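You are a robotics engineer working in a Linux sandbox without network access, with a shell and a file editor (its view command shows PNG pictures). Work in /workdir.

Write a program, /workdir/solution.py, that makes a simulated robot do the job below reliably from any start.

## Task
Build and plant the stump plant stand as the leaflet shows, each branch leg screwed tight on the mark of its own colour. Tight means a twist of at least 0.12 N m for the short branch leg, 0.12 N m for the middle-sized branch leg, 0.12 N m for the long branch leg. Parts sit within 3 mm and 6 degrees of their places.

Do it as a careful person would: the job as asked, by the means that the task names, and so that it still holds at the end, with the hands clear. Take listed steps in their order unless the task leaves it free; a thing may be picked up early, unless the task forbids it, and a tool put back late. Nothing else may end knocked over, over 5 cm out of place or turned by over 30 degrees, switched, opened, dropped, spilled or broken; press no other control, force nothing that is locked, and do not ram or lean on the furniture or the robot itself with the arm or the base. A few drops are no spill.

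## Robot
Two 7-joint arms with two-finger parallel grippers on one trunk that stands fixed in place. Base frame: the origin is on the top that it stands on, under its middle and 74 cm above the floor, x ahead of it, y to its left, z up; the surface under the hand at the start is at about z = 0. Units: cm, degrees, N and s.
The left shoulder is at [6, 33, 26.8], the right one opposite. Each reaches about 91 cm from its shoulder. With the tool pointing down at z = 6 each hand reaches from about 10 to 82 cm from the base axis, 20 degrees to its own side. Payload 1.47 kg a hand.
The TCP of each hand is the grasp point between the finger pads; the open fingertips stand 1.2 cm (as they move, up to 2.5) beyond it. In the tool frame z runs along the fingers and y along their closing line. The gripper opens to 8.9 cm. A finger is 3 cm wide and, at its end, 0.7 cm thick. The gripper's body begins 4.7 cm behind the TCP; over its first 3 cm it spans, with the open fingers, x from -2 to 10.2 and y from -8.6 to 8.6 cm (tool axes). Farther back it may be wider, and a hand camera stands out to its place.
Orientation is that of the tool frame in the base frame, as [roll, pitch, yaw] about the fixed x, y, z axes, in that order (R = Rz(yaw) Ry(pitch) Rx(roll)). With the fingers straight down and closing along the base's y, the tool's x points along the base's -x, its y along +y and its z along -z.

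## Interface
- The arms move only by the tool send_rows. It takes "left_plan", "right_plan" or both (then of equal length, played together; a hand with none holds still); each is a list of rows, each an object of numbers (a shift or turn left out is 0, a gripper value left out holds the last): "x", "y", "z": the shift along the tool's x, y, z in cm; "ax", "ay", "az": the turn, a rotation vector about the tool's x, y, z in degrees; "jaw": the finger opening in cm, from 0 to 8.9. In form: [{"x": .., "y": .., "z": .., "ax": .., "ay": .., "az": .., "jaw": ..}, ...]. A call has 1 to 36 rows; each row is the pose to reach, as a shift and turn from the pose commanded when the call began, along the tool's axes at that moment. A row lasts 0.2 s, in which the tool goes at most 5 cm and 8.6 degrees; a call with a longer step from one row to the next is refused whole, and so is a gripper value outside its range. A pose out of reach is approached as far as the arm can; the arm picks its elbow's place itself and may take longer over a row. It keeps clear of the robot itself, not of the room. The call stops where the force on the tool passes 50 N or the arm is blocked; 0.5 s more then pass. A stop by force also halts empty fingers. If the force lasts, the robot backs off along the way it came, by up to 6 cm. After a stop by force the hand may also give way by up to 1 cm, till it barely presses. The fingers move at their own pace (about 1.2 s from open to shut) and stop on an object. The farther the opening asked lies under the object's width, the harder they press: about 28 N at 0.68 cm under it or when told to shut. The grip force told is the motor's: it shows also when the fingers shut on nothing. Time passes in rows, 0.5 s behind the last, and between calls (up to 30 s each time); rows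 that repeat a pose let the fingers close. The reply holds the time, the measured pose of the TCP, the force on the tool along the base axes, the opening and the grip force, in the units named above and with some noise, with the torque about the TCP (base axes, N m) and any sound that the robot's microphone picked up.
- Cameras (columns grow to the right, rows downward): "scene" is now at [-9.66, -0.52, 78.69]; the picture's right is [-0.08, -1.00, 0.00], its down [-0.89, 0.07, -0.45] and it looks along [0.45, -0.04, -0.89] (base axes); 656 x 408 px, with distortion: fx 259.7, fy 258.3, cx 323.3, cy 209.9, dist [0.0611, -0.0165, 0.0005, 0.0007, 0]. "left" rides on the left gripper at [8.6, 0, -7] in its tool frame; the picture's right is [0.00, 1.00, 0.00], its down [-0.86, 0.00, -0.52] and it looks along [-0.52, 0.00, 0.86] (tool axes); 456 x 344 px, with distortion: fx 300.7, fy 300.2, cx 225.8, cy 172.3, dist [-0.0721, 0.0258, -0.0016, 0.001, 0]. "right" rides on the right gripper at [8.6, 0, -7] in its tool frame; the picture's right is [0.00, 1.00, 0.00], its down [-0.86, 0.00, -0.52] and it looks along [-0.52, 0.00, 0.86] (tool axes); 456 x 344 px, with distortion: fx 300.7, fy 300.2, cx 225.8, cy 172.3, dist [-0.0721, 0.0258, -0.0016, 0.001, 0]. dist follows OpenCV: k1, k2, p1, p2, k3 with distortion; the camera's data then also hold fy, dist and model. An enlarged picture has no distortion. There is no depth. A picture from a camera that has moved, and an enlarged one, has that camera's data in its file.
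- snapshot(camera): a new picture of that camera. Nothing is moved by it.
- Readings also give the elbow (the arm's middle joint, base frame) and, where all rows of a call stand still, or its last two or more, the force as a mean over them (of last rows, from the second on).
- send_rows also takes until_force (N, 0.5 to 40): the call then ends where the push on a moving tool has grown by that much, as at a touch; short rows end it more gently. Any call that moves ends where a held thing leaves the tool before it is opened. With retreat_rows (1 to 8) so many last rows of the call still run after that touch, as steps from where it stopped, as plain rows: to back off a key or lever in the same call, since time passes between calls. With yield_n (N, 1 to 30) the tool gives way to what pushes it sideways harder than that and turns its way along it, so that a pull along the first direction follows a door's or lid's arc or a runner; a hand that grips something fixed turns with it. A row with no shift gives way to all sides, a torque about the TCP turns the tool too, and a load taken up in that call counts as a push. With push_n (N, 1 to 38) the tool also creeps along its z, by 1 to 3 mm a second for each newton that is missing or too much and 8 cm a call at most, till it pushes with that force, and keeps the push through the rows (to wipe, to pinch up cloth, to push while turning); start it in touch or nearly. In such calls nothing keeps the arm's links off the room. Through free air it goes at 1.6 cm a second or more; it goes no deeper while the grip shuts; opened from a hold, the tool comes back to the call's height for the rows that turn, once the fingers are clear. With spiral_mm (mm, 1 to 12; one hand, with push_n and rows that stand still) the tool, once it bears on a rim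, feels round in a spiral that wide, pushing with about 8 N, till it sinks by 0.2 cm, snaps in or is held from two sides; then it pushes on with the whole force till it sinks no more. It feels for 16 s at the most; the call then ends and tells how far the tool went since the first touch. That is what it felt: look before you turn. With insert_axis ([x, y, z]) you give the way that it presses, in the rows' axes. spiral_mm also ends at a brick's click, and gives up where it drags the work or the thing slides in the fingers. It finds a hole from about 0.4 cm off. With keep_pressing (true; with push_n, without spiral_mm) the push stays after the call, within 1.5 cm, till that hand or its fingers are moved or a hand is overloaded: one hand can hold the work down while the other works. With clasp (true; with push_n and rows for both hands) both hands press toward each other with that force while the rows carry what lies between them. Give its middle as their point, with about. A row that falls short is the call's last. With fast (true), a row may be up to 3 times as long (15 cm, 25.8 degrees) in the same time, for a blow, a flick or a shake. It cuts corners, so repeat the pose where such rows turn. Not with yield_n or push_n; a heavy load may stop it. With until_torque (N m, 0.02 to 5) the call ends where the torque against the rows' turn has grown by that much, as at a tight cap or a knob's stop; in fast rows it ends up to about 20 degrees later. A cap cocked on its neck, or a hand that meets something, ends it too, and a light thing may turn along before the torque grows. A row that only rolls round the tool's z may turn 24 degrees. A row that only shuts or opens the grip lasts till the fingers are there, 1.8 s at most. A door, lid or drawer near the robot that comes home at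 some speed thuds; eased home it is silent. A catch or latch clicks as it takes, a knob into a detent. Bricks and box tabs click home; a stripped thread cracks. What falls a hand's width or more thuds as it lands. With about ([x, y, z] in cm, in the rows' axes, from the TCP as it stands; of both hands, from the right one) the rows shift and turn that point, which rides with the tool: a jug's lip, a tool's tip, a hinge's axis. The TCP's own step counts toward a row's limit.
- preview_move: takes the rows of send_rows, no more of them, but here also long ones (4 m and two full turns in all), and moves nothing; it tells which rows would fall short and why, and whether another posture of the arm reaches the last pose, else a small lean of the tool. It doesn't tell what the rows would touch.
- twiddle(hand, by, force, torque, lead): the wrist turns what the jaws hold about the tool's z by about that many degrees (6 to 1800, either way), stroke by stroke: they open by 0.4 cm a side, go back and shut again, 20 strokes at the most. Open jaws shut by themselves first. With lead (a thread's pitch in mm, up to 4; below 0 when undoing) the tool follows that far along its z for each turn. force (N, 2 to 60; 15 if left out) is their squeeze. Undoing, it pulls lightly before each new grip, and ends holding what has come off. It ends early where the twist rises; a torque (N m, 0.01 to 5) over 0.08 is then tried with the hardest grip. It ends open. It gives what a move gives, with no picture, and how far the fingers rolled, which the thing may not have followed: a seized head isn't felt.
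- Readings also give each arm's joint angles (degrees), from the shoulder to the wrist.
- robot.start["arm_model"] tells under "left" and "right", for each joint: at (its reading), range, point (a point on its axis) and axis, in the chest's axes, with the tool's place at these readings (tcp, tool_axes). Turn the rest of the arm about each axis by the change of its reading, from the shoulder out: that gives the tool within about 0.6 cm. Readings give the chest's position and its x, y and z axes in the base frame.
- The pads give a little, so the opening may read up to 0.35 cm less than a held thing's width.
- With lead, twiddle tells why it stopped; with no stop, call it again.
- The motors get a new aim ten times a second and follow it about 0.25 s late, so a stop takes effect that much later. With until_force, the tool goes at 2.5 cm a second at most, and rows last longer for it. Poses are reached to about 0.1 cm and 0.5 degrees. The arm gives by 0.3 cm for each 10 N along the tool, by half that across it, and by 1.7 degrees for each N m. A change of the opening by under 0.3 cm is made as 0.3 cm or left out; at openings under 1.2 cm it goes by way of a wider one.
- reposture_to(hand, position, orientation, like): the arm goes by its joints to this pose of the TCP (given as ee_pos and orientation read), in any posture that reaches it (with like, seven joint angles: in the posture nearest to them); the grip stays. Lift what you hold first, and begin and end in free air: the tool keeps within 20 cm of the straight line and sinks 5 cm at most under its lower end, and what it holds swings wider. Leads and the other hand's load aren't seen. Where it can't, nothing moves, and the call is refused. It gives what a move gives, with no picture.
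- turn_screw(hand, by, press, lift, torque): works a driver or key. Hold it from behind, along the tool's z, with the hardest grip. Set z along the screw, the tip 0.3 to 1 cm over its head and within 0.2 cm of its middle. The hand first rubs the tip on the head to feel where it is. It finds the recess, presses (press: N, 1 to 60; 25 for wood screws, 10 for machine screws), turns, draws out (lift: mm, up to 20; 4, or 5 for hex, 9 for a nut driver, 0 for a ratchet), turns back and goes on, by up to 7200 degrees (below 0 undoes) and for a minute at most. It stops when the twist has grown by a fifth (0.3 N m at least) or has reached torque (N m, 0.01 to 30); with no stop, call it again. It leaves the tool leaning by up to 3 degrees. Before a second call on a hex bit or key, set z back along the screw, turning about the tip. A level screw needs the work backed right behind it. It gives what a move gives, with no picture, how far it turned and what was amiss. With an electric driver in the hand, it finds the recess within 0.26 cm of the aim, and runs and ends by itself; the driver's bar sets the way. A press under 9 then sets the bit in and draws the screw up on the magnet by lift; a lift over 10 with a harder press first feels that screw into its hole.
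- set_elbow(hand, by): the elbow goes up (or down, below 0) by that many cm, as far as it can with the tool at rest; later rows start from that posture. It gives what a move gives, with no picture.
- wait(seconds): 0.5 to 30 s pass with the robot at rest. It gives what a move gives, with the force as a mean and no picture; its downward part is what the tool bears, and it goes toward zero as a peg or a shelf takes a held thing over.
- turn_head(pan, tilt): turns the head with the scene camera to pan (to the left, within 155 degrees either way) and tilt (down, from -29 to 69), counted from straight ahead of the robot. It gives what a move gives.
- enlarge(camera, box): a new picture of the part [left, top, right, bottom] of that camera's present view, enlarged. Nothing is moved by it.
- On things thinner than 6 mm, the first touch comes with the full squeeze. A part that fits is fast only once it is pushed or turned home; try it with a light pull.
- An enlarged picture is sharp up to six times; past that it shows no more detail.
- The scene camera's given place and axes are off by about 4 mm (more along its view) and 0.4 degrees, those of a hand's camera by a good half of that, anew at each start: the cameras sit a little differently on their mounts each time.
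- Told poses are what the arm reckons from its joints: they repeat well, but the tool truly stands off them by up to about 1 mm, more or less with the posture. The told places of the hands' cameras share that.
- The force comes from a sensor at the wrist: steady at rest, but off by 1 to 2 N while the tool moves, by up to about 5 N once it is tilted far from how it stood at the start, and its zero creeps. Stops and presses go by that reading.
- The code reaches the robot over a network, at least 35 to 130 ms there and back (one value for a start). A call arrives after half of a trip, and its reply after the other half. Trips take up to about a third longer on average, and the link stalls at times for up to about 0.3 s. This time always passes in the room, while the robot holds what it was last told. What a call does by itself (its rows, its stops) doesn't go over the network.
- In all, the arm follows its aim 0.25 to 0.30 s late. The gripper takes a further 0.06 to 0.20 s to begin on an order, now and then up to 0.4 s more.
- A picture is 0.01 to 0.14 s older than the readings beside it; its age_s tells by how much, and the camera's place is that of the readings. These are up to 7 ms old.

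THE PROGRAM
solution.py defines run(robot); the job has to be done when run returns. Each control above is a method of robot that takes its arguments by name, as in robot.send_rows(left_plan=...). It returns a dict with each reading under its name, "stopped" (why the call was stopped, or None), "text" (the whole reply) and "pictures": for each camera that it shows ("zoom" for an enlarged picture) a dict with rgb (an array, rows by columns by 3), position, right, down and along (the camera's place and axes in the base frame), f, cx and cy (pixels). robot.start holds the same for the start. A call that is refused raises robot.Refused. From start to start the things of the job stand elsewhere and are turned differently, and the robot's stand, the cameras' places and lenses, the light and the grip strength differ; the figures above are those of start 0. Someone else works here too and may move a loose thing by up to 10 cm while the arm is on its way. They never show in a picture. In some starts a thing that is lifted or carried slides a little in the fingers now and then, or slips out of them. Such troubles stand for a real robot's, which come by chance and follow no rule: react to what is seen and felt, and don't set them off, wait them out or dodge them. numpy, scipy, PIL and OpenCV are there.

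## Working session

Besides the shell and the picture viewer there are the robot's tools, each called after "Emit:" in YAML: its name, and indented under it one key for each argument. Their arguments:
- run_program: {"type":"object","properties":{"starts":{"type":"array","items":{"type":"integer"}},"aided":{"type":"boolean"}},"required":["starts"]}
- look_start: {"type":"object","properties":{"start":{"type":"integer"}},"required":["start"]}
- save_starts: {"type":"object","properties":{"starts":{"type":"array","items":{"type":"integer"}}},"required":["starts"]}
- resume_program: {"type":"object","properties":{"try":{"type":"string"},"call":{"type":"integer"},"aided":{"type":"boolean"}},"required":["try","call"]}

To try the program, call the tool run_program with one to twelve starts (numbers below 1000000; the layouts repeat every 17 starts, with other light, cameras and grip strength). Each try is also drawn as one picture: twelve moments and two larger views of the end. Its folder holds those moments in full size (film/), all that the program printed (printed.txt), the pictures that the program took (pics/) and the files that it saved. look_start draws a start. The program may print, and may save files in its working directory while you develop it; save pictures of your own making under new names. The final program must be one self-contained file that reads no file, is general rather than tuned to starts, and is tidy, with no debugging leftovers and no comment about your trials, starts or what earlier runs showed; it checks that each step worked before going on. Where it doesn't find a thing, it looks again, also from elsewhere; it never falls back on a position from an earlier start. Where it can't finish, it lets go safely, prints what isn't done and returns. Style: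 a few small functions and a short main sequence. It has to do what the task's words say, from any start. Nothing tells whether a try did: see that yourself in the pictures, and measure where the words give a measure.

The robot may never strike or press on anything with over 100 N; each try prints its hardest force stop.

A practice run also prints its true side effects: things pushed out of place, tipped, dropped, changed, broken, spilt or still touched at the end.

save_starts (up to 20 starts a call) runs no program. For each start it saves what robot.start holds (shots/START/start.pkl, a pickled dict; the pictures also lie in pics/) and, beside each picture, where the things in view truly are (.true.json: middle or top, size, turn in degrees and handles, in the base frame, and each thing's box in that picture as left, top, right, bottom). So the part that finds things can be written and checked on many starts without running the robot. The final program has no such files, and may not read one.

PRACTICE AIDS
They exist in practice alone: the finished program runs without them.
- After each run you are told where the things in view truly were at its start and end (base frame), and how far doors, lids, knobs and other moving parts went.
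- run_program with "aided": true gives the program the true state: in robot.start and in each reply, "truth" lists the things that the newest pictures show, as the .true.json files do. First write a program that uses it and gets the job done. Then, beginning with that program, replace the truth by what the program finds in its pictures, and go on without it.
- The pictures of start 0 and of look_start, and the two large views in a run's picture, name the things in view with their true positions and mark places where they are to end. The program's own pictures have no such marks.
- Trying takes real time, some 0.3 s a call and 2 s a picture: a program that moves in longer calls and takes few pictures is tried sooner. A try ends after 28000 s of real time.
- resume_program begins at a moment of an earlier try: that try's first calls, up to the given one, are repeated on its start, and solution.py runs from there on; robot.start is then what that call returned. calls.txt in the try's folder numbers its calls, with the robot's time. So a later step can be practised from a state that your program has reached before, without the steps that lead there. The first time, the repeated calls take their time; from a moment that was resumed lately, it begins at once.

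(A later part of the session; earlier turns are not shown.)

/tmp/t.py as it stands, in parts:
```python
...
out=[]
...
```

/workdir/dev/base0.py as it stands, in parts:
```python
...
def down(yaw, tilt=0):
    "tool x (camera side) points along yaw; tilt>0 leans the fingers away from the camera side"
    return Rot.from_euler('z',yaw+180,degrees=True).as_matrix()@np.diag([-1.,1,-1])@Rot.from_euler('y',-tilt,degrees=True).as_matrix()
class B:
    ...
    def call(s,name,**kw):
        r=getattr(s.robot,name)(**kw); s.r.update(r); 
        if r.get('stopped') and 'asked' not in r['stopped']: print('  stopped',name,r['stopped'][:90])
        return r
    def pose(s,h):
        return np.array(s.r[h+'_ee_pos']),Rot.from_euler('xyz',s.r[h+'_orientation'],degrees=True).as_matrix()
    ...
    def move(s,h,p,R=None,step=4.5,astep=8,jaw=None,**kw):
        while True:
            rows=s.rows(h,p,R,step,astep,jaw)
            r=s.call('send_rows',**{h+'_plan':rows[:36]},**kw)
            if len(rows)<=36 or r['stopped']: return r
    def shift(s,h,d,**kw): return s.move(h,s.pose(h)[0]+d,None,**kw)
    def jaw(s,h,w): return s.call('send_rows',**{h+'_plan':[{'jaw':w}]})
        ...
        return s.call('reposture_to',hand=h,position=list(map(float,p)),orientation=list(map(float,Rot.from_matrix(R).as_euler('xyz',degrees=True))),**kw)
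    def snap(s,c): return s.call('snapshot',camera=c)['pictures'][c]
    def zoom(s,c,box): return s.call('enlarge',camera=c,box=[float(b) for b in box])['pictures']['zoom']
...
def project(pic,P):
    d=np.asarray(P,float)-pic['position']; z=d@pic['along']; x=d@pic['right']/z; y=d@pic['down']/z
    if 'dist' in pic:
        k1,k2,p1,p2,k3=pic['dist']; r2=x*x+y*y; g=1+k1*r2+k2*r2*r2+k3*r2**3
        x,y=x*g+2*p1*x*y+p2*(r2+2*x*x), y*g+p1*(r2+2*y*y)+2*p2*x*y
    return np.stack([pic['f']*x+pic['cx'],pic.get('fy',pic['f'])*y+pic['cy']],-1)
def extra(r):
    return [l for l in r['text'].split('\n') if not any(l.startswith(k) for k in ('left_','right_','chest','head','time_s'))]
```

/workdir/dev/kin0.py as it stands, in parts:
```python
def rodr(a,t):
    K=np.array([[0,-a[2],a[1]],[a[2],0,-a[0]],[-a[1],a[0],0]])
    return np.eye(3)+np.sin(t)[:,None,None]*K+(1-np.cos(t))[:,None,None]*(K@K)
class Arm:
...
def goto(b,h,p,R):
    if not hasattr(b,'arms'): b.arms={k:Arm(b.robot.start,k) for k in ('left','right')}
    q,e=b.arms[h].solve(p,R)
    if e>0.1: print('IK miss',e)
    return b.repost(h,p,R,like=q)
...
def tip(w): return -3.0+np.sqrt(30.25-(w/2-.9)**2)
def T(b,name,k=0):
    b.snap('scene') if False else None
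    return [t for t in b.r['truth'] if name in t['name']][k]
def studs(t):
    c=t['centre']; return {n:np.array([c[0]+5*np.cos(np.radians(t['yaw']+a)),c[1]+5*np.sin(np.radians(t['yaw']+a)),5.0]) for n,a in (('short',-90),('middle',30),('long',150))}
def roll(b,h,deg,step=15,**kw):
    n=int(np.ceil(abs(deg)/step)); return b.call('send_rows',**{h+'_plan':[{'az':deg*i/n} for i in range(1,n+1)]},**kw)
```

```bash
cd /workdir; cat dev/base0.py dev/kin0.py > solution.py; cat >> solution.py <<'E'
def run(robot):
    import sys; sys.stdout=open('log.txt','w',buffering=1)
    b=B(robot); t0=time.time(); h='left'
    b.snap(h)
    s=studs(T(b,'stump'))['long']; R=down(60)
    def sh(tag): r=b.r; print(tag,r['time_s'],np.round(b.pose(h)[0]-s,2),r['left_orientation'],r['left_ft_force'],r['left_ft_torque'],r['left_grip_width'],r['left_grip_force'])
    for i in range(3): b.call('wait',seconds=.5); sh('wait')
    for i in range(3): b.call('send_rows',left_plan=[{}]); sh('still')
    for i in range(4): b.call('send_rows',left_plan=[{'x':.1*(-1)**i}]); sh('x')
    for i in range(4): b.call('send_rows',left_plan=[{'x':.1*(-1)**i}]*4); sh('x4')
    b.move(h,[s[0],s[1],13.3],R,step=.12,until_force=3); sh('touch')
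    rows=[]
    for i in range(1,25):
        r=min(.25,.02*i) if i<22 else .25*(24-i)/3; a=i*np.pi/4
        rows.append({'x':r*np.cos(a),'y':r*np.sin(a)})
    r=b.call('send_rows',left_plan=rows,push_n=3); sh('spiral'); print(extra(r))
    b.snap(h); print(T(b,'long'),T(b,'stump'))
    r=b.call('send_rows',left_plan=[{}]*3,push_n=6,yield_n=1); sh('yield'); print(extra(r))
    r=roll(b,h,280,23,push_n=4,until_torque=0.1); sh('turn'); print(extra(r))
    for i in range(6):
        b.jaw(h,3.2); sh('open')
        r=roll(b,h,-330,23.9); sh('back'); print(b.r['left_joint angles'])
        b.jaw(h,1.0); sh('shut')
        r=roll(b,h,330,23.9,push_n=3,until_torque=0.1); sh('turn'); print(extra(r)[1:],b.r['left_joint angles'])
        if r['stopped']: break
    b.snap(h); print(T(b,'long'),T(b,'stump'))
    for i in range(10):
        r=b.call('send_rows',left_plan=[{'az':3}]*3); sh('more'); print(extra(r)[1:])
    b.snap(h); print(T(b,'long'),T(b,'stump'))
    for i in range(5):
        r=b.call('send_rows',left_plan=[{'az':4}]*3,push_n=20); sh('more20'); print(extra(r)[1:])
    b.snap(h); print(T(b,'long'),T(b,'stump'))
    print('real',time.time()-t0,b.r['time_s'])
E
```

```text
(no output)
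```

Emit:
resume_program:
  try: "007_start5"
  call: 13
  aided: true

```text
start 5: the program ran to its end; ended at 104 s after 54 calls; force stops 0; side effects: ps leg2 is still touched; picture: runs/009_start5/film.png
truly, at the start (base frame, cm): stump foot middle [27.3, -11.8, 2.9], turned -93.0 degrees; log slice middle [34.8, 5.1, 1.0], turned 6.0 degrees; pot saucer middle [27.7, -28.9, 0.8], turned 15.0 degrees; orange thumb pot middle [54.8, -41.6, 2.1], turned 70.0 degrees; rosette succulent middle [42.4, -15.5, 2.9], turned -64.0 degrees; log slice middle [22.9, 22.5, 1.0], turned 17.0 degrees; pot saucer middle [24.8, -39.8, 0.8], turned -132.0 degrees; blue thumb pot middle [46.2, -43.4, 2.1], turned 159.0 degrees; log slice middle [34.6, 19.0, 1.0], turned -40.0 degrees; pot saucer middle [37.7, -31.0, 0.8], turned -78.0 degrees; yellow thumb pot middle [43.6, -23.0, 2.1], turned 123.0 degrees; column cactus middle [41.6, -5.2, 4.0], turned 16.0 degrees; short branch leg middle [32.6, 27.1, 1.1], turned 172.0 degrees; middle-sized branch leg middle [21.0, 13.8, 1.1], turned -154.0 degrees; long branch leg middle [45.6, 23.7, 5.9], turned -86.0 degrees; plant stand leaflet middle [61.6, -6.8, 13.3], turned -90.0 degrees
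truly, at the end (base frame, cm): stump foot middle [27.4, -11.7, 2.9], turned -93.0 degrees; log slice middle [34.8, 5.1, 1.0], turned 6.0 degrees; pot saucer middle [27.7, -28.9, 0.8], turned 15.0 degrees; orange thumb pot middle [54.8, -41.6, 2.1], turned 70.0 degrees; rosette succulent middle [42.4, -15.5, 2.9], turned -64.0 degrees; log slice middle [22.9, 22.5, 1.0], turned 17.0 degrees; pot saucer middle [24.8, -39.8, 0.8], turned -132.0 degrees; blue thumb pot middle [46.2, -43.4, 2.1], turned 159.0 degrees; barrel cactus middle [11.2, -43.2, 3.2], turned -2.0 degrees; log slice middle [34.6, 19.0, 1.0], turned -40.0 degrees; pot saucer middle [37.7, -31.0, 0.8], turned -78.0 degrees; yellow thumb pot middle [43.6, -23.0, 2.1], turned 123.0 degrees; column cactus middle [41.6, -5.2, 4.0], turned 16.0 degrees; short branch leg middle [32.6, 27.1, 1.1], turned 172.0 degrees; middle-sized branch leg middle [21.0, 13.8, 1.1], turned -154.0 degrees; long branch leg middle [30.1, -7.5, 9.7], turned -86.0 degrees
```

```bash
cd /workdir; grep -v '^\[\]$' runs/009*/log.txt | sed "s/'size': \[[^]]*\], //g"
```

```text
wait 22.5 [-0.06 -0.    9.55] [-179.8, 0.0, 59.9] [0.0, 0.0, -0.4] [-0.01, 0.0, 0.0] 2.24 24.0
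wait 23.5 [-0.06 -0.    9.55] [-179.8, 0.0, 59.9] [0.0, -0.2, -0.5] [0.02, 0.0, 0.0] 2.24 23.5
wait 24.6 [-0.06 -0.    9.55] [-179.8, 0.0, 59.9] [0.2, -0.1, -0.5] [0.0, 0.02, 0.01] 2.24 23.5
still 25.3 [-0.06 -0.01  9.55] [-179.8, 0.0, 59.9] [0.1, -0.1, -0.7] [0.02, 0.01, 0.01] 2.24 23.9
still 26.1 [-0.06 -0.    9.55] [-179.8, 0.0, 59.9] [-0.1, -0.2, -0.4] [0.04, -0.01, 0.01] 2.24 23.6
still 26.8 [-0.06 -0.    9.55] [-179.8, 0.0, 60.0] [-0.1, -0.2, -0.5] [0.02, -0.02, 0.0] 2.24 23.8
x 27.6 [ 0.06 -0.02  9.52] [-179.8, 0.0, 60.0] [-0.2, -0.1, -0.5] [0.01, -0.03, 0.0] 2.24 23.5
x 28.4 [-0.05 -0.01  9.51] [-179.8, 0.0, 59.9] [-0.3, -0.1, -0.4] [0.02, -0.04, 0.01] 2.24 24.0
x 29.1 [-0.04 -0.01  9.52] [-179.8, 0.0, 59.9] [-0.2, 0.0, -0.4] [0.0, -0.04, 0.01] 2.24 24.1
x 29.9 [-0.04 -0.01  9.52] [-179.8, 0.0, 59.9] [-0.4, 0.0, -0.5] [0.01, -0.06, 0.0] 2.24 24.4
x4 31.2 [-0.04 -0.01  9.52] [-179.8, 0.0, 59.9] [-0.1, 0.0, -0.4] [0.0, -0.01, 0.01] 2.24 23.7
x4 32.6 [-0.04 -0.01  9.52] [-179.8, 0.0, 59.9] [0.0, -0.1, -0.4] [0.02, 0.0, 0.0] 2.24 23.6
x4 33.9 [-0.04 -0.01  9.52] [-179.8, 0.0, 59.9] [0.0, 0.0, -0.3] [0.01, -0.01, 0.01] 2.24 23.7
x4 35.3 [-0.04 -0.01  9.52] [-179.8, 0.0, 59.9] [-0.1, 0.0, -0.4] [0.0, -0.03, 0.01] 2.24 23.5
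touch 37.3 [-0.04 -0.09  9.07] [-179.8, 0.0, 59.9] [-0.3, 0.2, 0.7] [0.01, -0.03, 0.0] 2.24 23.4
spiral 42.7 [0.16 0.06 8.65] [-179.9, -0.1, 60.2] [1.3, 5.6, 5.0] [0.17, -0.07, 0.01] 2.24 23.6
["left joints allow a turn about the tool's z of: [300.0, -50.0]"]
{'name': 'long branch leg', 'centre': [30.1, -7.6, 10.1], 'yaw': -86.0, 'tilt': 0, 'foot_top_z': [5.4, 14.7]} {'name': 'stump foot', 'centre': [27.4, -11.8, 2.9], 'yaw': -93.0, 'tilt': 0, 'foot_top_z': [0.0, 5.8]}
yield 43.9 [0.16 0.08 8.65] [-179.9, 0.2, 60.1] [0.4, -0.2, 3.1] [0.1, -0.03, 0.02] 2.24 24.0
["left joints allow a turn about the tool's z of: [300.0, -50.0]"]
turn 47.5 [0.08 0.08 8.6 ] [-179.8, -0.2, 140.0] [-0.7, -0.1, 3.7] [0.06, 0.0, 0.02] 2.24 24.2
["left joints allow a turn about the tool's z of: [20.0, -330.0]"]
open 49.3 [0.08 0.08 8.59] [-179.8, -0.2, 139.9] [-0.1, 0.1, 0.2] [-0.01, -0.03, -0.01] 3.2 0.1
back 52.6 [0.03 0.21 8.28] [-179.8, 0.2, 110.3] [0.1, 0.0, -0.1] [-0.01, 0.02, -0.01] 3.2 0.0
[53.0, 7.1, 6.2, 125.2, -0.8, 47.6, 170.0]
shut 53.8 [0.04 0.23 8.29] [-179.9, 0.2, 110.2] [0.7, 0.5, 0.3] [-0.02, -0.06, 0.02] 2.24 24.3
turn 57.8 [-0.02  0.17  8.18] [-179.9, -0.3, 139.7] [-2.1, 2.6, 3.5] [-0.02, 0.03, 0.02] 2.24 24.1
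[] [26.8, 8.8, 33.2, 124.8, -6.2, 48.3, -156.5]
open 59.4 [-0.02  0.18  8.18] [-179.9, -0.3, 139.5] [-0.1, 0.0, 0.2] [0.0, -0.02, 0.0] 3.2 0.1
back 62.7 [-0.01  0.23  8.04] [-179.8, 0.0, 110.4] [-0.1, 0.2, 0.0] [-0.03, -0.01, -0.01] 3.2 0.0
[48.8, 7.4, 10.6, 125.3, -1.6, 47.4, 170.8]
shut 64.1 [0.04 0.22 8.06] [-179.9, 0.1, 110.3] [1.4, 0.3, 0.2] [0.01, -0.02, 0.01] 2.24 23.7
turn 68.1 [0.01 0.19 7.96] [-179.9, -0.3, 139.7] [-0.7, 1.4, 4.2] [0.09, 0.0, 0.01] 2.24 24.8
[] [21.6, 9.7, 38.5, 124.9, -7.8, 48.0, -155.3]
open 69.7 [0.01 0.2  7.96] [-179.9, -0.3, 139.6] [0.0, -0.1, 0.2] [0.01, -0.01, -0.01] 3.2 0.0
back 73.0 [0.03 0.17 7.78] [-179.8, 0.1, 110.1] [-0.1, 0.0, 0.1] [0.0, -0.03, -0.01] 3.2 0.0
[46.6, 7.8, 12.8, 125.4, -2.0, 46.9, 170.8]
shut 74.4 [0.08 0.18 7.78] [-179.9, 0.2, 110.1] [1.3, 0.2, 0.2] [0.02, -0.06, 0.01] 2.19 24.1
turn 78.3 [0.04 0.15 7.67] [-179.9, -0.3, 140.2] [-0.1, -0.1, 3.7] [0.02, -0.02, 0.02] 2.19 23.7
[] [18.1, 10.6, 42.2, 125.0, -9.3, 47.7, -153.8]
open 79.5 [0.06 0.16 7.58] [-179.9, -0.3, 140.2] [-0.1, 0.1, 0.2] [-0.02, -0.02, 0.0] 3.2 0.1
back 82.8 [-0.    0.21  7.49] [-179.8, -0.1, 110.4] [-0.2, 0.1, 0.2] [-0.02, -0.03, -0.01] 3.2 0.1
[45.5, 8.1, 14.0, 125.5, -2.4, 46.8, 171.4]
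shut 84.0 [0.04 0.23 7.64] [-179.8, 0.0, 109.9] [1.0, 0.2, 0.3] [0.02, -0.05, 0.01] 2.19 23.7
turn 86.4 [0.16 0.03 7.56] [-180.0, -0.3, -49.4] [0.1, 1.9, 1.3] [-0.01, -0.03, -0.16] 2.19 23.8
['stopped in row 8 (left hand): the torque grew by the amount asked; the commanded pose is now the measured one'] [33.0, 9.0, 26.8, 125.3, -5.6, 46.5, 13.9]
{'name': 'long branch leg', 'centre': [30.1, -7.5, 9.7], 'yaw': -75.0, 'tilt': 0, 'foot_top_z': [5.0, 14.3]} {'name': 'stump foot', 'centre': [27.4, -11.7, 2.9], 'yaw': -93.0, 'tilt': 0, 'foot_top_z': [0.0, 5.8]}
more 87.6 [0.16 0.03 7.56] [179.9, -0.3, -51.9] [-0.1, 0.2, 0.3] [-0.04, -0.03, 0.2] 2.19 24.2
more 88.8 [0.16 0.03 7.56] [179.9, -0.3, -54.9] [-0.4, -0.2, 0.3] [-0.02, -0.02, 0.17] 2.16 24.0
more 90.0 [0.16 0.02 7.56] [179.9, -0.3, -57.9] [-0.3, -0.5, 0.4] [0.01, 0.0, 0.18] 2.16 24.8
more 91.1 [0.16 0.02 7.55] [179.9, -0.3, -60.9] [-0.4, -0.4, 0.5] [-0.02, 0.01, 0.29] 2.19 24.2
more 92.3 [0.16 0.01 7.55] [179.9, -0.3, -63.6] [-0.4, -0.4, 0.4] [-0.02, -0.02, 0.36] 2.19 23.2
more 93.5 [ 0.16 -0.    7.56] [-180.0, -0.3, -66.8] [-0.1, -0.8, 0.2] [-0.03, -0.04, 0.32] 2.19 24.0
more 94.6 [ 0.15 -0.01  7.56] [-180.0, -0.3, -69.8] [0.2, -1.1, 0.2] [-0.04, -0.02, 0.31] 2.24 23.4
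more 95.8 [ 0.14 -0.    7.55] [180.0, -0.3, -72.9] [-0.3, -0.4, 0.6] [-0.01, -0.02, 0.25] 2.24 24.0
more 96.9 [ 0.14 -0.03  7.55] [180.0, -0.4, -75.7] [-0.1, -1.6, 0.1] [-0.04, -0.01, 0.27] 2.24 24.2
more 98.1 [ 0.14 -0.02  7.55] [179.9, -0.3, -78.9] [-2.8, 0.2, 1.2] [-0.02, -0.01, 0.18] 2.24 24.3
{'name': 'long branch leg', 'centre': [30.1, -7.5, 9.7], 'yaw': -86.0, 'tilt': 0, 'foot_top_z': [5.0, 14.3]} {'name': 'stump foot', 'centre': [27.4, -11.7, 2.9], 'yaw': -93.0, 'tilt': 0, 'foot_top_z': [0.0, 5.8]}
more20 99.3 [ 0.15 -0.12  7.54] [179.9, -0.4, -83.3] [-6.5, 7.0, 20.2] [0.19, 0.19, 0.08] 2.19 24.2
more20 100.5 [ 0.13 -0.17  7.49] [-180.0, -0.4, -87.2] [-6.2, 7.5, 20.3] [0.17, 0.21, 0.18] 2.19 23.7
more20 101.6 [ 0.11 -0.24  7.47] [-180.0, -0.2, -91.1] [-7.8, 6.2, 19.9] [0.11, 0.25, 0.26] 2.19 24.1
more20 102.8 [ 0.09 -0.29  7.42] [179.9, -0.3, -95.2] [-7.7, 4.0, 19.3] [0.16, 0.24, 0.21] 2.24 24.0
more20 103.9 [ 0.05 -0.32  7.36] [-179.6, -0.5, -99.2] [-7.8, 3.4, 19.5] [0.11, 0.25, 0.18] 2.24 23.3
{'name': 'long branch leg', 'centre': [30.1, -7.5, 9.7], 'yaw': -86.0, 'tilt': 0, 'foot_top_z': [5.0, 14.3]} {'name': 'stump foot', 'centre': [27.4, -11.7, 2.9], 'yaw': -93.0, 'tilt': 0, 'foot_top_z': [0.0, 5.8]}
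real 125.9073691368103 103.9
```

```bash
cd /workdir; tail -22 runs/009*/calls.txt | tr '\n' ';'; cat dev/base0.py dev/kin0.py > solution.py; cat >> solution.py <<'E'
def run(robot):
    import sys; sys.stdout=open('log.txt','w',buffering=1)
    b=B(robot); t0=time.time(); h='left'
    b.jaw(h,4); b.shift(h,[0,0,12]); b.snap('scene')
    st=T(b,'stump'); s=np.array(T(b,'long')['centre']); s[2]=0; tr=list(b.r['truth'])
    def sh(tag): r=b.r; print(tag,r['time_s'],np.round(b.pose(h)[0]-s,2),r[h+'_orientation'],r[h+'_ft_force'],r[h+'_ft_torque'],r[h+'_grip_width'],r[h+'_grip_force'])
    def near(name):
        b.snap(h); c=[t for t in b.r['truth'] if name in t['name']]; t=min(c,key=lambda t:np.linalg.norm(np.array(t['centre'])-b.pose(h)[0])); print('   ',t['name'],np.round(t['centre']-s,2),t['yaw'],t['tilt'],t['foot_top_z']); return t
    def spiral(push,rad=.25):
        rows=[]
        for i in range(1,25):
            r=min(rad,rad*i/12) if i<22 else rad*(24-i)/3; a=i*np.pi/4
            rows.append({'x':r*np.cos(a),'y':r*np.sin(a)})
        r=b.call('send_rows',**{h+'_plan':rows},push_n=push); sh('spiral'); print(extra(r)[1:])
    def job(name,c,yaw,w,ztip,yaw2,z0,off=(0,0),sp=True):
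        R=down(yaw); z=ztip+tip(w)
        goto(b,h,[c[0],c[1],26],R); b.jaw(h,w+1.6); b.move(h,[c[0],c[1],z+6],R); b.snap(h); b.move(h,[c[0],c[1],z],R); b.jaw(h,0); sh('grip')
        b.move(h,[c[0],c[1],26],R); near(name)
        R=down(yaw2); p=s+[off[0],off[1],0]; goto(b,h,p+[0,0,z0+z+5],R); b.move(h,p+[0,0,z0+z+1.5],R); sh('over'); near(name)
        b.move(h,p+[0,0,z0+z-1.5],R,step=.15,until_force=3); sh('touch'); print('bottom at',b.pose(h)[0][2]-z)
        if sp: spiral(3); print('bottom at',b.pose(h)[0][2]-z); near(name)
        for f in (8,20) if 'slice' in name else (4,):
            r=b.call('send_rows',**{h+'_plan':[{}]*4},push_n=f); sh('push'); print('bottom at',b.pose(h)[0][2]-z,extra(r)[1:])
        b.jaw(h,w+1.5); b.shift(h,[0,0,10]); near(name)
    def get(name,k=0): return [t for t in tr if name in t['name']][k]
    t=get('slice'); rad=st['yaw']+150
    job('slice',t['centre'],t['yaw'],5.8,.4,rad-90,13.3,off=(.15,0))
    goto(b,h,[25,25,35],down(0)); h='right'
    job('saucer',get('saucer',2)['centre'],0,5.2,.6,rad,15,off=(.25,0))
    job('yellow',get('yellow')['centre'],-50,4.8,2.4,rad,15.6,sp=False)
    job('column',get('column')['centre'],-150,2.3,4.6,rad,16,off=(.2,0),sp=False)
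    b.shift(h,[0,0,5]); goto(b,h,[30,-45,35],down(0)); h='left'
    t=get('middle'); c=np.array(t['centre']); yaw=t['yaw']
    ax=np.array([np.cos(np.radians(yaw)),np.sin(np.radians(yaw)),0])
    R=down(yaw+180,-35); g=c+ax*.3; p=g-R[:,2]*1.3+R[:,0]*.75
    goto(b,h,p+[0,0,15],R); b.jaw(h,4); b.move(h,p+[0,0,3],R); b.snap(h); b.move(h,p,R,step=.5,until_force=5); sh('at'); b.jaw(h,0); sh('grip'); 
    p0,R0=b.pose(h); b.shift(h,[0,0,10]); near('middle')
    foot=R0.T@(c-ax*3.35-p0); print(foot)
    R=down(-40,55); print(R@R0.T@ax); F=np.array([25,8,0.]); goto(b,h,F+[0,0,8]-R@foot,R); near('middle'); b.move(h,F+[0,0,1]-R@foot,R)
    b.move(h,F+[0,0,-.5]-R@foot,R,step=.15,until_force=3); sh('touch'); near('middle'); b.jaw(h,4); b.shift(h,-R[:,2]*6); near('middle')
    print('real',time.time()-t0,b.r['time_s'])
E
```

```text
46 79.5 s send_rows;47 82.8 s send_rows;48 84.0 s send_rows;49 86.4 s send_rows;50 86.5 s snapshot;51 87.6 s send_rows;52 88.8 s send_rows;53 90.0 s send_rows;54 91.1 s send_rows;55 92.3 s send_rows;56 93.5 s send_rows;57 94.6 s send_rows;58 95.8 s send_rows;59 96.9 s send_rows;60 98.1 s send_rows;61 98.1 s snapshot;62 99.3 s send_rows;63 100.5 s send_rows;64 101.6 s send_rows;65 102.8 s send_rows;66 103.9 s send_rows;67 104.0 s snapshot;
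```

Emit:
resume_program:
  try: "009_start5"
  call: 56
  aided: true

```text
start 5: the program ran to its end; ended at 213 s after 91 calls; force stops 0; side effects: none; picture: runs/010_start5/film.png
truly, at the start (base frame, cm): stump foot middle [27.3, -11.8, 2.9], turned -93.0 degrees; log slice middle [34.8, 5.1, 1.0], turned 6.0 degrees; pot saucer middle [27.7, -28.9, 0.8], turned 15.0 degrees; orange thumb pot middle [54.8, -41.6, 2.1], turned 70.0 degrees; rosette succulent middle [42.4, -15.5, 2.9], turned -64.0 degrees; log slice middle [22.9, 22.5, 1.0], turned 17.0 degrees; pot saucer middle [24.8, -39.8, 0.8], turned -132.0 degrees; blue thumb pot middle [46.2, -43.4, 2.1], turned 159.0 degrees; log slice middle [34.6, 19.0, 1.0], turned -40.0 degrees; pot saucer middle [37.7, -31.0, 0.8], turned -78.0 degrees; yellow thumb pot middle [43.6, -23.0, 2.1], turned 123.0 degrees; column cactus middle [41.6, -5.2, 4.0], turned 16.0 degrees; short branch leg middle [32.6, 27.1, 1.1], turned 172.0 degrees; middle-sized branch leg middle [21.0, 13.8, 1.1], turned -154.0 degrees; long branch leg middle [45.6, 23.7, 5.9], turned -86.0 degrees; plant stand leaflet middle [61.6, -6.8, 13.3], turned -90.0 degrees
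truly, at the end (base frame, cm): stump foot middle [27.4, -11.7, 2.9], turned -93.0 degrees; log slice middle [35.0, 5.7, 1.0], turned 8.0 degrees; pot saucer middle [27.7, -28.9, 0.8], turned 15.0 degrees; orange thumb pot middle [54.8, -41.6, 2.1], turned 70.0 degrees; rosette succulent middle [42.4, -15.5, 2.9], turned -64.0 degrees; log slice middle [22.9, 22.5, 1.0], turned 17.0 degrees; pot saucer middle [24.8, -39.8, 0.8], turned -132.0 degrees; blue thumb pot middle [46.2, -43.4, 2.1], turned 159.0 degrees; barrel cactus middle [11.2, -43.2, 3.2], turned -2.0 degrees; log slice middle [34.6, 19.0, 1.0], turned -40.0 degrees; pot saucer middle [29.6, 0.4, 0.8], turned -15.0 degrees; yellow thumb pot middle [25.6, 13.5, 2.1], turned -86.0 degrees; column cactus middle [30.3, -7.5, 18.3], turned -137.0 degrees; short branch leg middle [32.6, 27.1, 1.1], turned 172.0 degrees; middle-sized branch leg middle [19.4, 17.2, 1.1], turned -66.0 degrees; long branch leg middle [30.1, -7.5, 9.7], turned -86.0 degrees
```

```bash
cd /workdir; grep -v '^\[\]$' runs/010*/log.txt | sed "s/'size': \[[^]]*\], //g"
```

```text
grip 103.5 [ 4.62 12.57  2.47] [-179.9, -0.1, 6.1] [-0.1, 0.1, 0.3] [-0.03, -0.05, -0.03] 5.8 23.5
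  stopped send_rows stopped in row 5 (left hand): the held thing left the tool; the commanded pose is now the 
    log slice [ 4.8 13.   1. ] 11.0 0 [0.0, 2.0]
over 106.9 [ 0.2   0.03 17.38] [-179.9, 0.1, -33.1] [0.0, 0.0, 0.6] [-0.01, -0.01, -0.01] 0.0 18.2
    log slice [ 4.8 13.   1. ] 11.0 0 [0.0, 2.0]
touch 108.8 [ 0.16  0.06 16.76] [-179.9, 0.0, -33.1] [-0.3, 0.6, 0.8] [-0.04, 0.0, 0.0] 0.0 17.7
bottom at 14.236524617020203
spiral 114.1 [ 0.2   0.17 16.75] [-179.9, 0.1, -33.0] [-0.9, 1.7, 3.7] [0.04, -0.02, -0.03] 0.0 18.3
bottom at 14.226524617020202
    log slice [ 4.8 13.   1. ] 11.0 0 [0.0, 2.0]
push 115.5 [ 0.2   0.17 16.75] [-179.9, 0.1, -33.0] [-2.1, 4.1, 7.8] [0.07, 0.05, -0.03] 0.0 18.4
bottom at 14.226524617020202 []
push 116.9 [ 0.2   0.16 16.74] [-179.9, 0.1, -33.1] [-5.6, 9.8, 19.4] [0.18, 0.13, -0.07] 0.0 18.1
bottom at 14.2165246170202 []
    log slice [ 4.8 13.   1. ] 11.0 0 [0.0, 2.0]
grip 130.6 [  7.6  -23.47   2.86] [180.0, -0.1, 0.0] [0.1, -0.1, 0.7] [0.04, 0.01, 0.01] 5.08 23.9
    pot saucer [  7.5 -23.5  24. ] -74.0 0 [23.1, 24.8]
over 134.9 [ 2.100e-01 -1.000e-02  1.937e+01] [-179.8, 0.1, 57.0] [0.2, -0.5, 0.0] [0.06, 0.04, 0.0] 5.03 22.7
    pot saucer [ 0.1 -0.1 17.3] -17.0 1 [16.4, 18.1]
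touch 139.1 [ 0.26  0.05 17.18] [-179.8, 0.2, 56.9] [0.1, -0.6, 1.2] [0.05, 0.05, 0.01] 5.03 22.8
bottom at 14.349321267751192
spiral 144.4 [2.900e-01 1.000e-02 1.717e+01] [-179.7, 0.2, 56.9] [-0.1, 0.0, 1.4] [0.07, 0.06, 0.0] 5.03 22.3
bottom at 14.339321267751194
    pot saucer [ 0.2  0.  15.1] -17.0 1 [14.3, 15.9]
push 145.8 [ 0.31  0.03 17.17] [-179.8, 0.1, 56.9] [-0.4, -0.8, 3.2] [0.06, 0.05, 0.0] 5.03 22.2
bottom at 14.339321267751194 []
    pot saucer [ 0.3  0.  15.1] -17.0 0 [14.3, 15.9]
grip 156.0 [ 13.56 -15.46   4.76] [-179.9, -0.2, -49.6] [0.1, -0.3, 0.5] [0.05, 0.03, 0.0] 4.73 23.9
    yellow thumb pot [ 13.5 -15.6  23.2] 122.0 0 [21.1, 25.3]
over 160.6 [-0.05 -0.03 21.87] [180.0, -0.1, 56.8] [0.3, -0.4, 0.1] [0.06, 0.04, -0.01] 4.67 22.1
    yellow thumb pot [ 0.   0.  19.1] -135.0 0 [17.0, 21.2]
touch 164.7 [ 0.05  0.04 19.64] [180.0, 0.0, 57.3] [0.3, -0.5, 1.1] [0.06, 0.04, 0.0] 4.67 22.1
bottom at 14.948497377870819
push 166.0 [ 0.09  0.08 19.62] [180.0, 0.0, 57.3] [-0.6, -1.2, 4.5] [0.02, 0.03, -0.01] 4.67 22.4
bottom at 14.92849737787082 []
    yellow thumb pot [ 0.1  0.1 16.9] -134.0 0 [14.8, 19.0]
grip 177.4 [11.46  2.27  7.06] [180.0, 0.3, -150.0] [0.9, -1.2, 0.5] [0.14, 0.13, 0.09] 2.07 23.5
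    column cactus [11.5  2.3 23. ] 16.0 0 [19.0, 27.0]
over 183.8 [2.000e-01 1.000e-02 2.458e+01] [180.0, -0.1, 56.8] [-0.2, 0.0, 0.2] [0.02, -0.02, 0.01] 2.07 24.2
    column cactus [ 0.2  0.  21.5] -137.0 0 [17.5, 25.5]
touch 188.4 [ 0.23 -0.08 21.57] [-179.8, 0.0, 56.7] [0.3, -0.4, 0.1] [0.06, 0.05, 0.0] 2.07 23.6
bottom at 14.475684756041023
push 189.8 [ 0.26 -0.04 21.35] [-179.7, 0.1, 56.7] [-0.7, -1.4, 4.3] [-0.03, 0.12, -0.01] 2.07 23.6
bottom at 14.255684756041024 []
    column cactus [ 0.2  0.  18.3] -137.0 0 [14.3, 22.3]
at 201.9 [-9.54 21.06  5.58] [-180.0, -34.8, 26.2] [-0.6, 0.1, 1.2] [-0.01, -0.02, -0.02] 3.96 0.1
grip 203.3 [-9.54 21.06  5.57] [-180.0, -34.8, 26.2] [-0.3, 0.0, 0.5] [-0.01, 0.01, -0.01] 0.0 17.1
    middle-sized branch leg [-10.7  24.7   1.1] -66.0 90 [-0.2, 2.4]
[ 0.61093809 -0.00938575  5.86820349]
[-4.30230349e-04  4.91772793e-03  9.99987815e-01]
    middle-sized branch leg [-10.7  24.7   1.1] -66.0 90 [-0.2, 2.4]
touch 210.5 [-1.67 12.62  4.11] [-180.0, 55.0, -40.0] [0.5, -0.5, 0.6] [-0.02, -0.02, -0.08] 0.0 17.6
    middle-sized branch leg [-10.7  24.7   1.1] -66.0 90 [-0.2, 2.4]
    middle-sized branch leg [-10.7  24.7   1.1] -66.0 90 [-0.2, 2.4]
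real 156.7120397090912 213.1
```

```bash
cd /workdir; cat dev/base0.py dev/kin0.py > solution.py; cat >> solution.py <<'E'
def run(robot):
    import sys; sys.stdout=open('log.txt','w',buffering=1)
    b=B(robot); t0=time.time(); out=[]; print('t0',t0%1000)
    for pan,tilt in ((90,-10),(0,-10),(-90,-10),(155,-10),(90,45),(-90,45)):
        b.call('turn_head',pan=pan,tilt=tilt); out.append(b.snap('scene')); print(b.r['time_s'],out[-1]['position'])
    pickle.dump(out,open('pano.pkl','wb'))
    print('real',time.time()%1000,b.r['time_s'])
E
```

```text
(no output)
```

Emit:
run_program:
  starts: [0,13,8]

```text
start 0: the program ran to its end; ended at 15 s after 12 calls; force stops 0; side effects: none; picture: runs/011_start0/film.png
truly, at the start (base frame, cm): stump foot middle [30.9, -17.6, 2.9], turned 38.0 degrees; log slice middle [13.6, 9.3, 1.0], turned 37.0 degrees; pot saucer middle [42.2, -27.9, 0.8], turned -34.0 degrees; orange thumb pot middle [65.6, -31.0, 2.1], turned 32.0 degrees; log slice middle [6.8, -10.2, 1.0], turned 103.0 degrees; pot saucer middle [50.2, -36.5, 0.8], turned -17.0 degrees; blue thumb pot middle [53.6, -28.3, 2.1], turned -59.0 degrees; barrel cactus middle [41.9, -44.9, 3.2], turned -132.0 degrees; log slice middle [21.5, -2.3, 1.0], turned 143.0 degrees; pot saucer middle [69.4, -16.1, 0.8], turned -72.0 degrees; yellow thumb pot middle [61.6, -39.6, 2.1], turned 119.0 degrees; column cactus middle [50.6, -46.3, 4.0], turned 58.0 degrees; short branch leg middle [24.6, 2.6, 1.1], turned -139.0 degrees; middle-sized branch leg middle [21.8, 14.7, 1.1], turned -20.0 degrees; long branch leg middle [25.7, 9.7, 5.9], turned -39.0 degrees; plant stand leaflet middle [52.5, 6.3, 13.3], turned -43.0 degrees
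truly, at the end (base frame, cm): stump foot middle [30.9, -17.6, 2.9], turned 38.0 degrees; pot saucer middle [42.2, -27.9, 0.8], turned -34.0 degrees; orange thumb pot middle [65.6, -31.0, 2.1], turned 32.0 degrees; pot saucer middle [50.2, -36.5, 0.8], turned -17.0 degrees; blue thumb pot middle [53.6, -28.3, 2.1], turned -59.0 degrees; barrel cactus middle [41.9, -44.9, 3.2], turned -132.0 degrees; pot saucer middle [69.4, -16.1, 0.8], turned -72.0 degrees; yellow thumb pot middle [61.6, -39.6, 2.1], turned 119.0 degrees; column cactus middle [50.6, -46.3, 4.0], turned 58.0 degrees; plant stand leaflet middle [52.5, 6.3, 13.3], turned -43.0 degrees; peg strip middle [30.4, 6.0, 1.1], turned -39.0 degrees

start 13: the program ran to its end; ended at 16 s after 12 calls; force stops 0; side effects: none; picture: runs/011_start13/film.png
truly, at the start (base frame, cm): stump foot middle [42.2, -7.9, 2.9], turned 20.0 degrees; log slice middle [10.3, 8.9, 1.0], turned -172.0 degrees; pot saucer middle [63.1, -17.7, 0.8], turned -9.0 degrees; orange thumb pot middle [84.9, -1.5, 2.1], turned -22.0 degrees; rosette succulent middle [77.8, -4.6, 2.9], turned 172.0 degrees; log slice middle [9.0, -11.8, 1.0], turned -24.0 degrees; pot saucer middle [61.3, -9.9, 0.8], turned -176.0 degrees; blue thumb pot middle [44.6, 17.5, 2.1], turned -98.0 degrees; barrel cactus middle [63.1, 12.4, 3.2], turned 9.0 degrees; log slice middle [21.0, 3.6, 1.0], turned -10.0 degrees; pot saucer middle [73.8, 26.9, 0.8], turned 118.0 degrees; yellow thumb pot middle [69.5, -0.8, 2.1], turned -57.0 degrees; column cactus middle [58.7, 1.2, 4.0], turned -106.0 degrees; short branch leg middle [39.3, 10.7, 1.1], turned -81.0 degrees; middle-sized branch leg middle [22.8, -4.5, 1.1],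 turned 26.0 degrees; long branch leg middle [19.6, 16.6, 5.9], turned -4.0 degrees
truly, at the end (base frame, cm): stump foot middle [42.2, -7.9, 2.9], turned 20.0 degrees; pot saucer middle [63.1, -17.7, 0.8], turned -9.0 degrees; orange thumb pot middle [84.9, -1.5, 2.1], turned -22.0 degrees; rosette succulent middle [77.8, -4.6, 2.9], turned 172.0 degrees; pot saucer middle [61.3, -9.9, 0.8], turned -176.0 degrees; blue thumb pot middle [44.6, 17.5, 2.1], turned -98.0 degrees; barrel cactus middle [63.1, 12.4, 3.2], turned 9.0 degrees; pot saucer middle [73.8, 26.9, 0.8], turned 118.0 degrees; yellow thumb pot middle [69.5, -0.8, 2.1], turned -57.0 degrees; column cactus middle [58.7, 1.2, 4.0], turned -106.0 degrees; short branch leg middle [39.3, 10.7, 1.1], turned -81.0 degrees; plant stand leaflet middle [42.8, 32.3, 13.3], turned 0.0 degrees; peg strip middle [25.6, 16.2, 1.1], turned -4.0 degrees

start 8: the program ran to its end; ended at 15 s after 12 calls; force stops 0; side effects: none; picture: runs/011_start8/film.png
truly, at the start (base frame, cm): stump foot middle [38.1, 3.7, 2.9], turned -176.0 degrees; log slice middle [58.1, 4.5, 1.0], turned -148.0 degrees; pot saucer middle [4.3, 15.9, 0.8], turned 178.0 degrees; orange thumb pot middle [16.6, 14.6, 2.1], turned 85.0 degrees; rosette succulent middle [39.0, -10.8, 2.9], turned -91.0 degrees; log slice middle [74.7, 1.8, 1.0], turned -70.0 degrees; pot saucer middle [3.7, -18.8, 0.8], turned 96.0 degrees; blue thumb pot middle [18.7, -3.6, 2.1], turned 141.0 degrees; barrel cactus middle [32.4, -12.4, 3.2], turned -68.0 degrees; log slice middle [71.3, -22.5, 1.0], turned 150.0 degrees; pot saucer middle [11.9, -12.7, 0.8], turned 94.0 degrees; yellow thumb pot middle [10.1, 6.3,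 2.1], turned -12.0 degrees; column cactus middle [10.9, -22.4, 4.0], turned -90.0 degrees; short branch leg middle [56.7, -11.9, 1.1], turned 169.0 degrees; middle-sized branch leg middle [21.4, -18.7, 1.1], turned 81.0 degrees; long branch leg middle [61.0, -17.1, 5.9], turned -177.0 degrees
truly, at the end (base frame, cm): stump foot middle [38.1, 3.7, 2.9], turned -176.0 degrees; log slice middle [58.1, 4.5, 1.0], turned -148.0 degrees; rosette succulent middle [39.0, -10.8, 2.9], turned -91.0 degrees; log slice middle [74.7, 1.8, 1.0], turned -70.0 degrees; pot saucer middle [3.7, -18.8, 0.8], turned 96.0 degrees; log slice middle [71.3, -22.5, 1.0], turned 150.0 degrees; column cactus middle [10.9, -22.4, 4.0], turned -90.0 degrees; short branch leg middle [56.7, -11.9, 1.1], turned 169.0 degrees; middle-sized branch leg middle [21.4, -18.7, 1.1], turned 81.0 degrees; long branch leg middle [61.0, -17.1, 5.9], turned -177.0 degrees; plant stand leaflet middle [38.5, -32.7, 13.3], turned -180.0 degrees; peg strip middle [55.0, -17.5, 1.1], turned -177.0 degrees; resin scale middle [68.0, -62.0, 14.7], turned -90.0 degrees
truly, parts that move: resin scale tare button slides from 0 (shut) to 2 (open) mm: -0 at the start, -0 to -0 on the way, -0 at the end
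```

```bash
cd /workdir; grep -h 't0\|real' runs/011*/log.txt; cat runs/011_start0/log.txt;  python3 -c "
from PIL import Image
import numpy as np,pickle
a=[v['rgb'] for v in pickle.load(open('runs/011_start0/pano.pkl','rb'))]
Image.fromarray((255*(np.vstack([np.hstack(a[i:i+3]) for i in range(0,len(a),3)])/255.)**.7).astype(np.uint8)).resize((1476,612)).save('/tmp/g.png')
"
```

```text
t0 236.32354426383972
real 252.7813699245453 15.4
t0 239.37760829925537
real 256.70321583747864 16.0
t0 236.25224924087524
real 252.782719373703 15.2
t0 236.32354426383972
2.1 [-15.98   8.55  89.74]
4.3 [-7.440e+00 -1.000e-02  8.974e+01]
6.4 [-15.99  -8.55  89.74]
10.4 [-23.72   3.67  89.73]
12.2 [-15.99   8.23  81.02]
15.4 [-15.99  -8.23  81.03]
real 252.7813699245453 15.4
```

View /tmp/g.png

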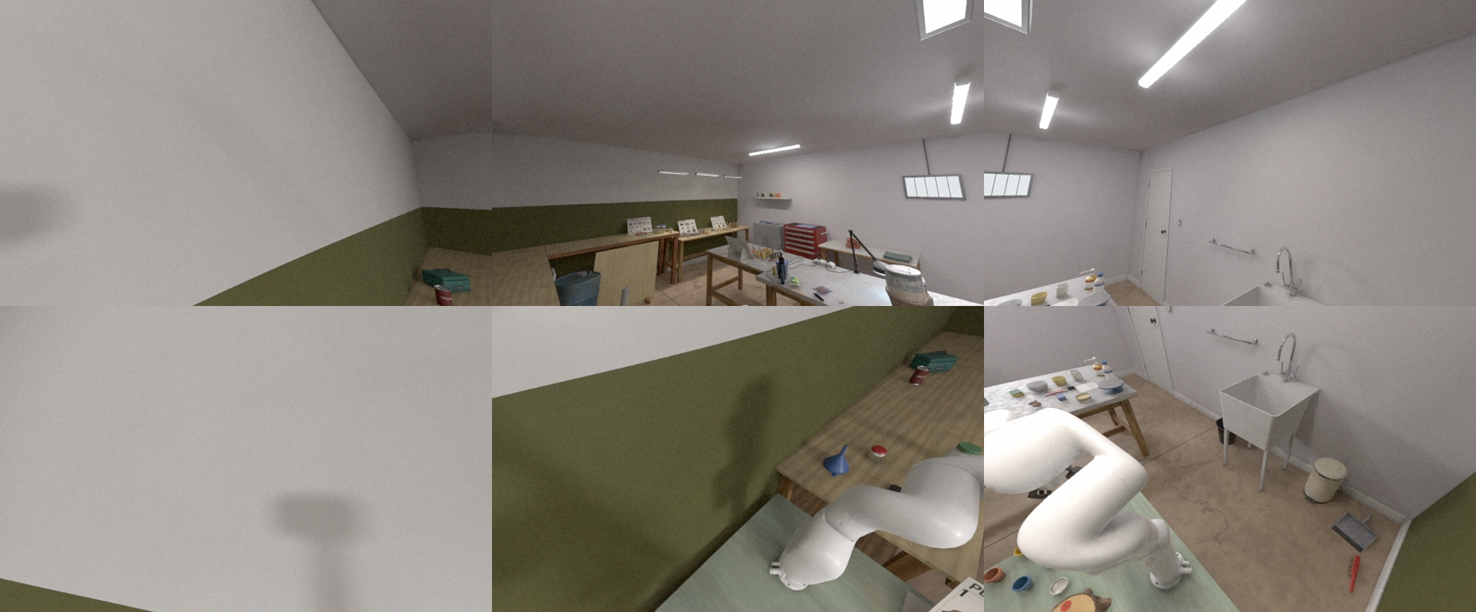

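```bash
cd /workdir
cat dev/base0.py dev/kin0.py > /tmp/t.py; cat >> /tmp/t.py <<'E'
import cv2
from PIL import Image
views=[]
for s in range(17):
    st=pickle.load(open(f'shots/{s}/start.pkl','rb')); p=st['pictures']['scene']
    im=cv2.GaussianBlur(p['rgb'],(0,0),1).astype(float)+3
    br=im.mean(2); w=np.median(im[br>np.percentile(br,90)],0); c=np.log(im/w); ch=np.abs(c[...,0]-c[...,1])+np.abs(c[...,2]-c[...,1])
    m=(ch<.17+0*br)&(br>.3*w.mean())
    m=cv2.morphologyEx(m.astype(np.uint8),cv2.MORPH_CLOSE,np.ones((5,5)))
    views.append((st,p,m))
Image.fromarray(np.vstack([np.hstack([views[i][2]*255 for i in r]) for r in ((0,3),(10,13))])[::2,::2]).save('/tmp/mask.png')
def frames(a,q):
    q=np.radians(np.array(q)-a.at); R=np.eye(3); t=np.zeros(3); out=[(R,t)]
    for i in range(7):
        p=R@a.pt[i]+t; R=R@rodr(a.ax[i],q[i:i+1])[0]; t=p-R@a.pt[i]; out.append((R,t))
    return out
zr={0:(0,20),1:(12,34),2:(18,50),3:(40,64),4:(48,78),5:(68,98),6:(82,102)}
rows=[]
for h,sg in (('right',1),('left',-1)):
  ims=[]
  for k,(z0,z1) in zr.items():
    X,Y,Z=np.meshgrid(np.arange(-18,14,.5),np.arange(-16,16,.5),np.arange(z0,z1,.5),indexing='ij')
    P=np.stack([X,Y,Z],-1).reshape(-1,3); bad=np.zeros(len(P)); n=np.zeros(len(P))
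    for st,p,m in views:
        a=Arm(st,h); R0,t0=frames(a,np.zeros(7))[k]; R,t=frames(a,st[h+'_joint angles'])[k]
        W=((P+[6,-33*sg,0]-t0)@R0)@R.T+t; u=np.round(project(p,W)).astype(int); ok=(u[:,0]>=0)&(u[:,0]<656)&(u[:,1]>=0)&(u[:,1]<408)&((W-p['position'])@p['along']>10)
        n+=ok; bad[ok]+=m[u[ok,1],u[ok,0]]==0
    V=((bad<=.1*n)&(n>3)).reshape(X.shape)
    t=np.zeros((60,128)); 
    a1=V.sum(1).T[::-1]; a2=V.sum(0).T[::-1]
    im=np.clip(np.hstack([a1,a2])*25,0,255).astype(np.uint8); im=np.pad(im,((64-im.shape[0],2),(0,0))); im=cv2.cvtColor(cv2.resize(im,None,fx=2.5,fy=2.5,interpolation=0),cv2.COLOR_GRAY2RGB)
    for x in (90,240): cv2.line(im,(x,0),(x,200),(255,0,0))
    for z in range(z0//10*10+10,z1,10): y=160-(z-z0)*5; cv2.line(im,(0,y),(400,y),(0,140,255)); cv2.putText(im,str(z),(0,y),0,.4,(255,255,0))
    ims.append(im)
  rows.append(np.vstack(ims))
Image.fromarray(np.hstack(rows)).save('/tmp/g.png')
E
python3 /tmp/t.py
```

```text
/tmp/t.py:126: RuntimeWarning: invalid value encountered in cast
  W=((P+[6,-33*sg,0]-t0)@R0)@R.T+t; u=np.round(project(p,W)).astype(int); ok=(u[:,0]>=0)&(u[:,0]<656)&(u[:,1]>=0)&(u[:,1]<408)&((W-p['position'])@p['along']>10)
```

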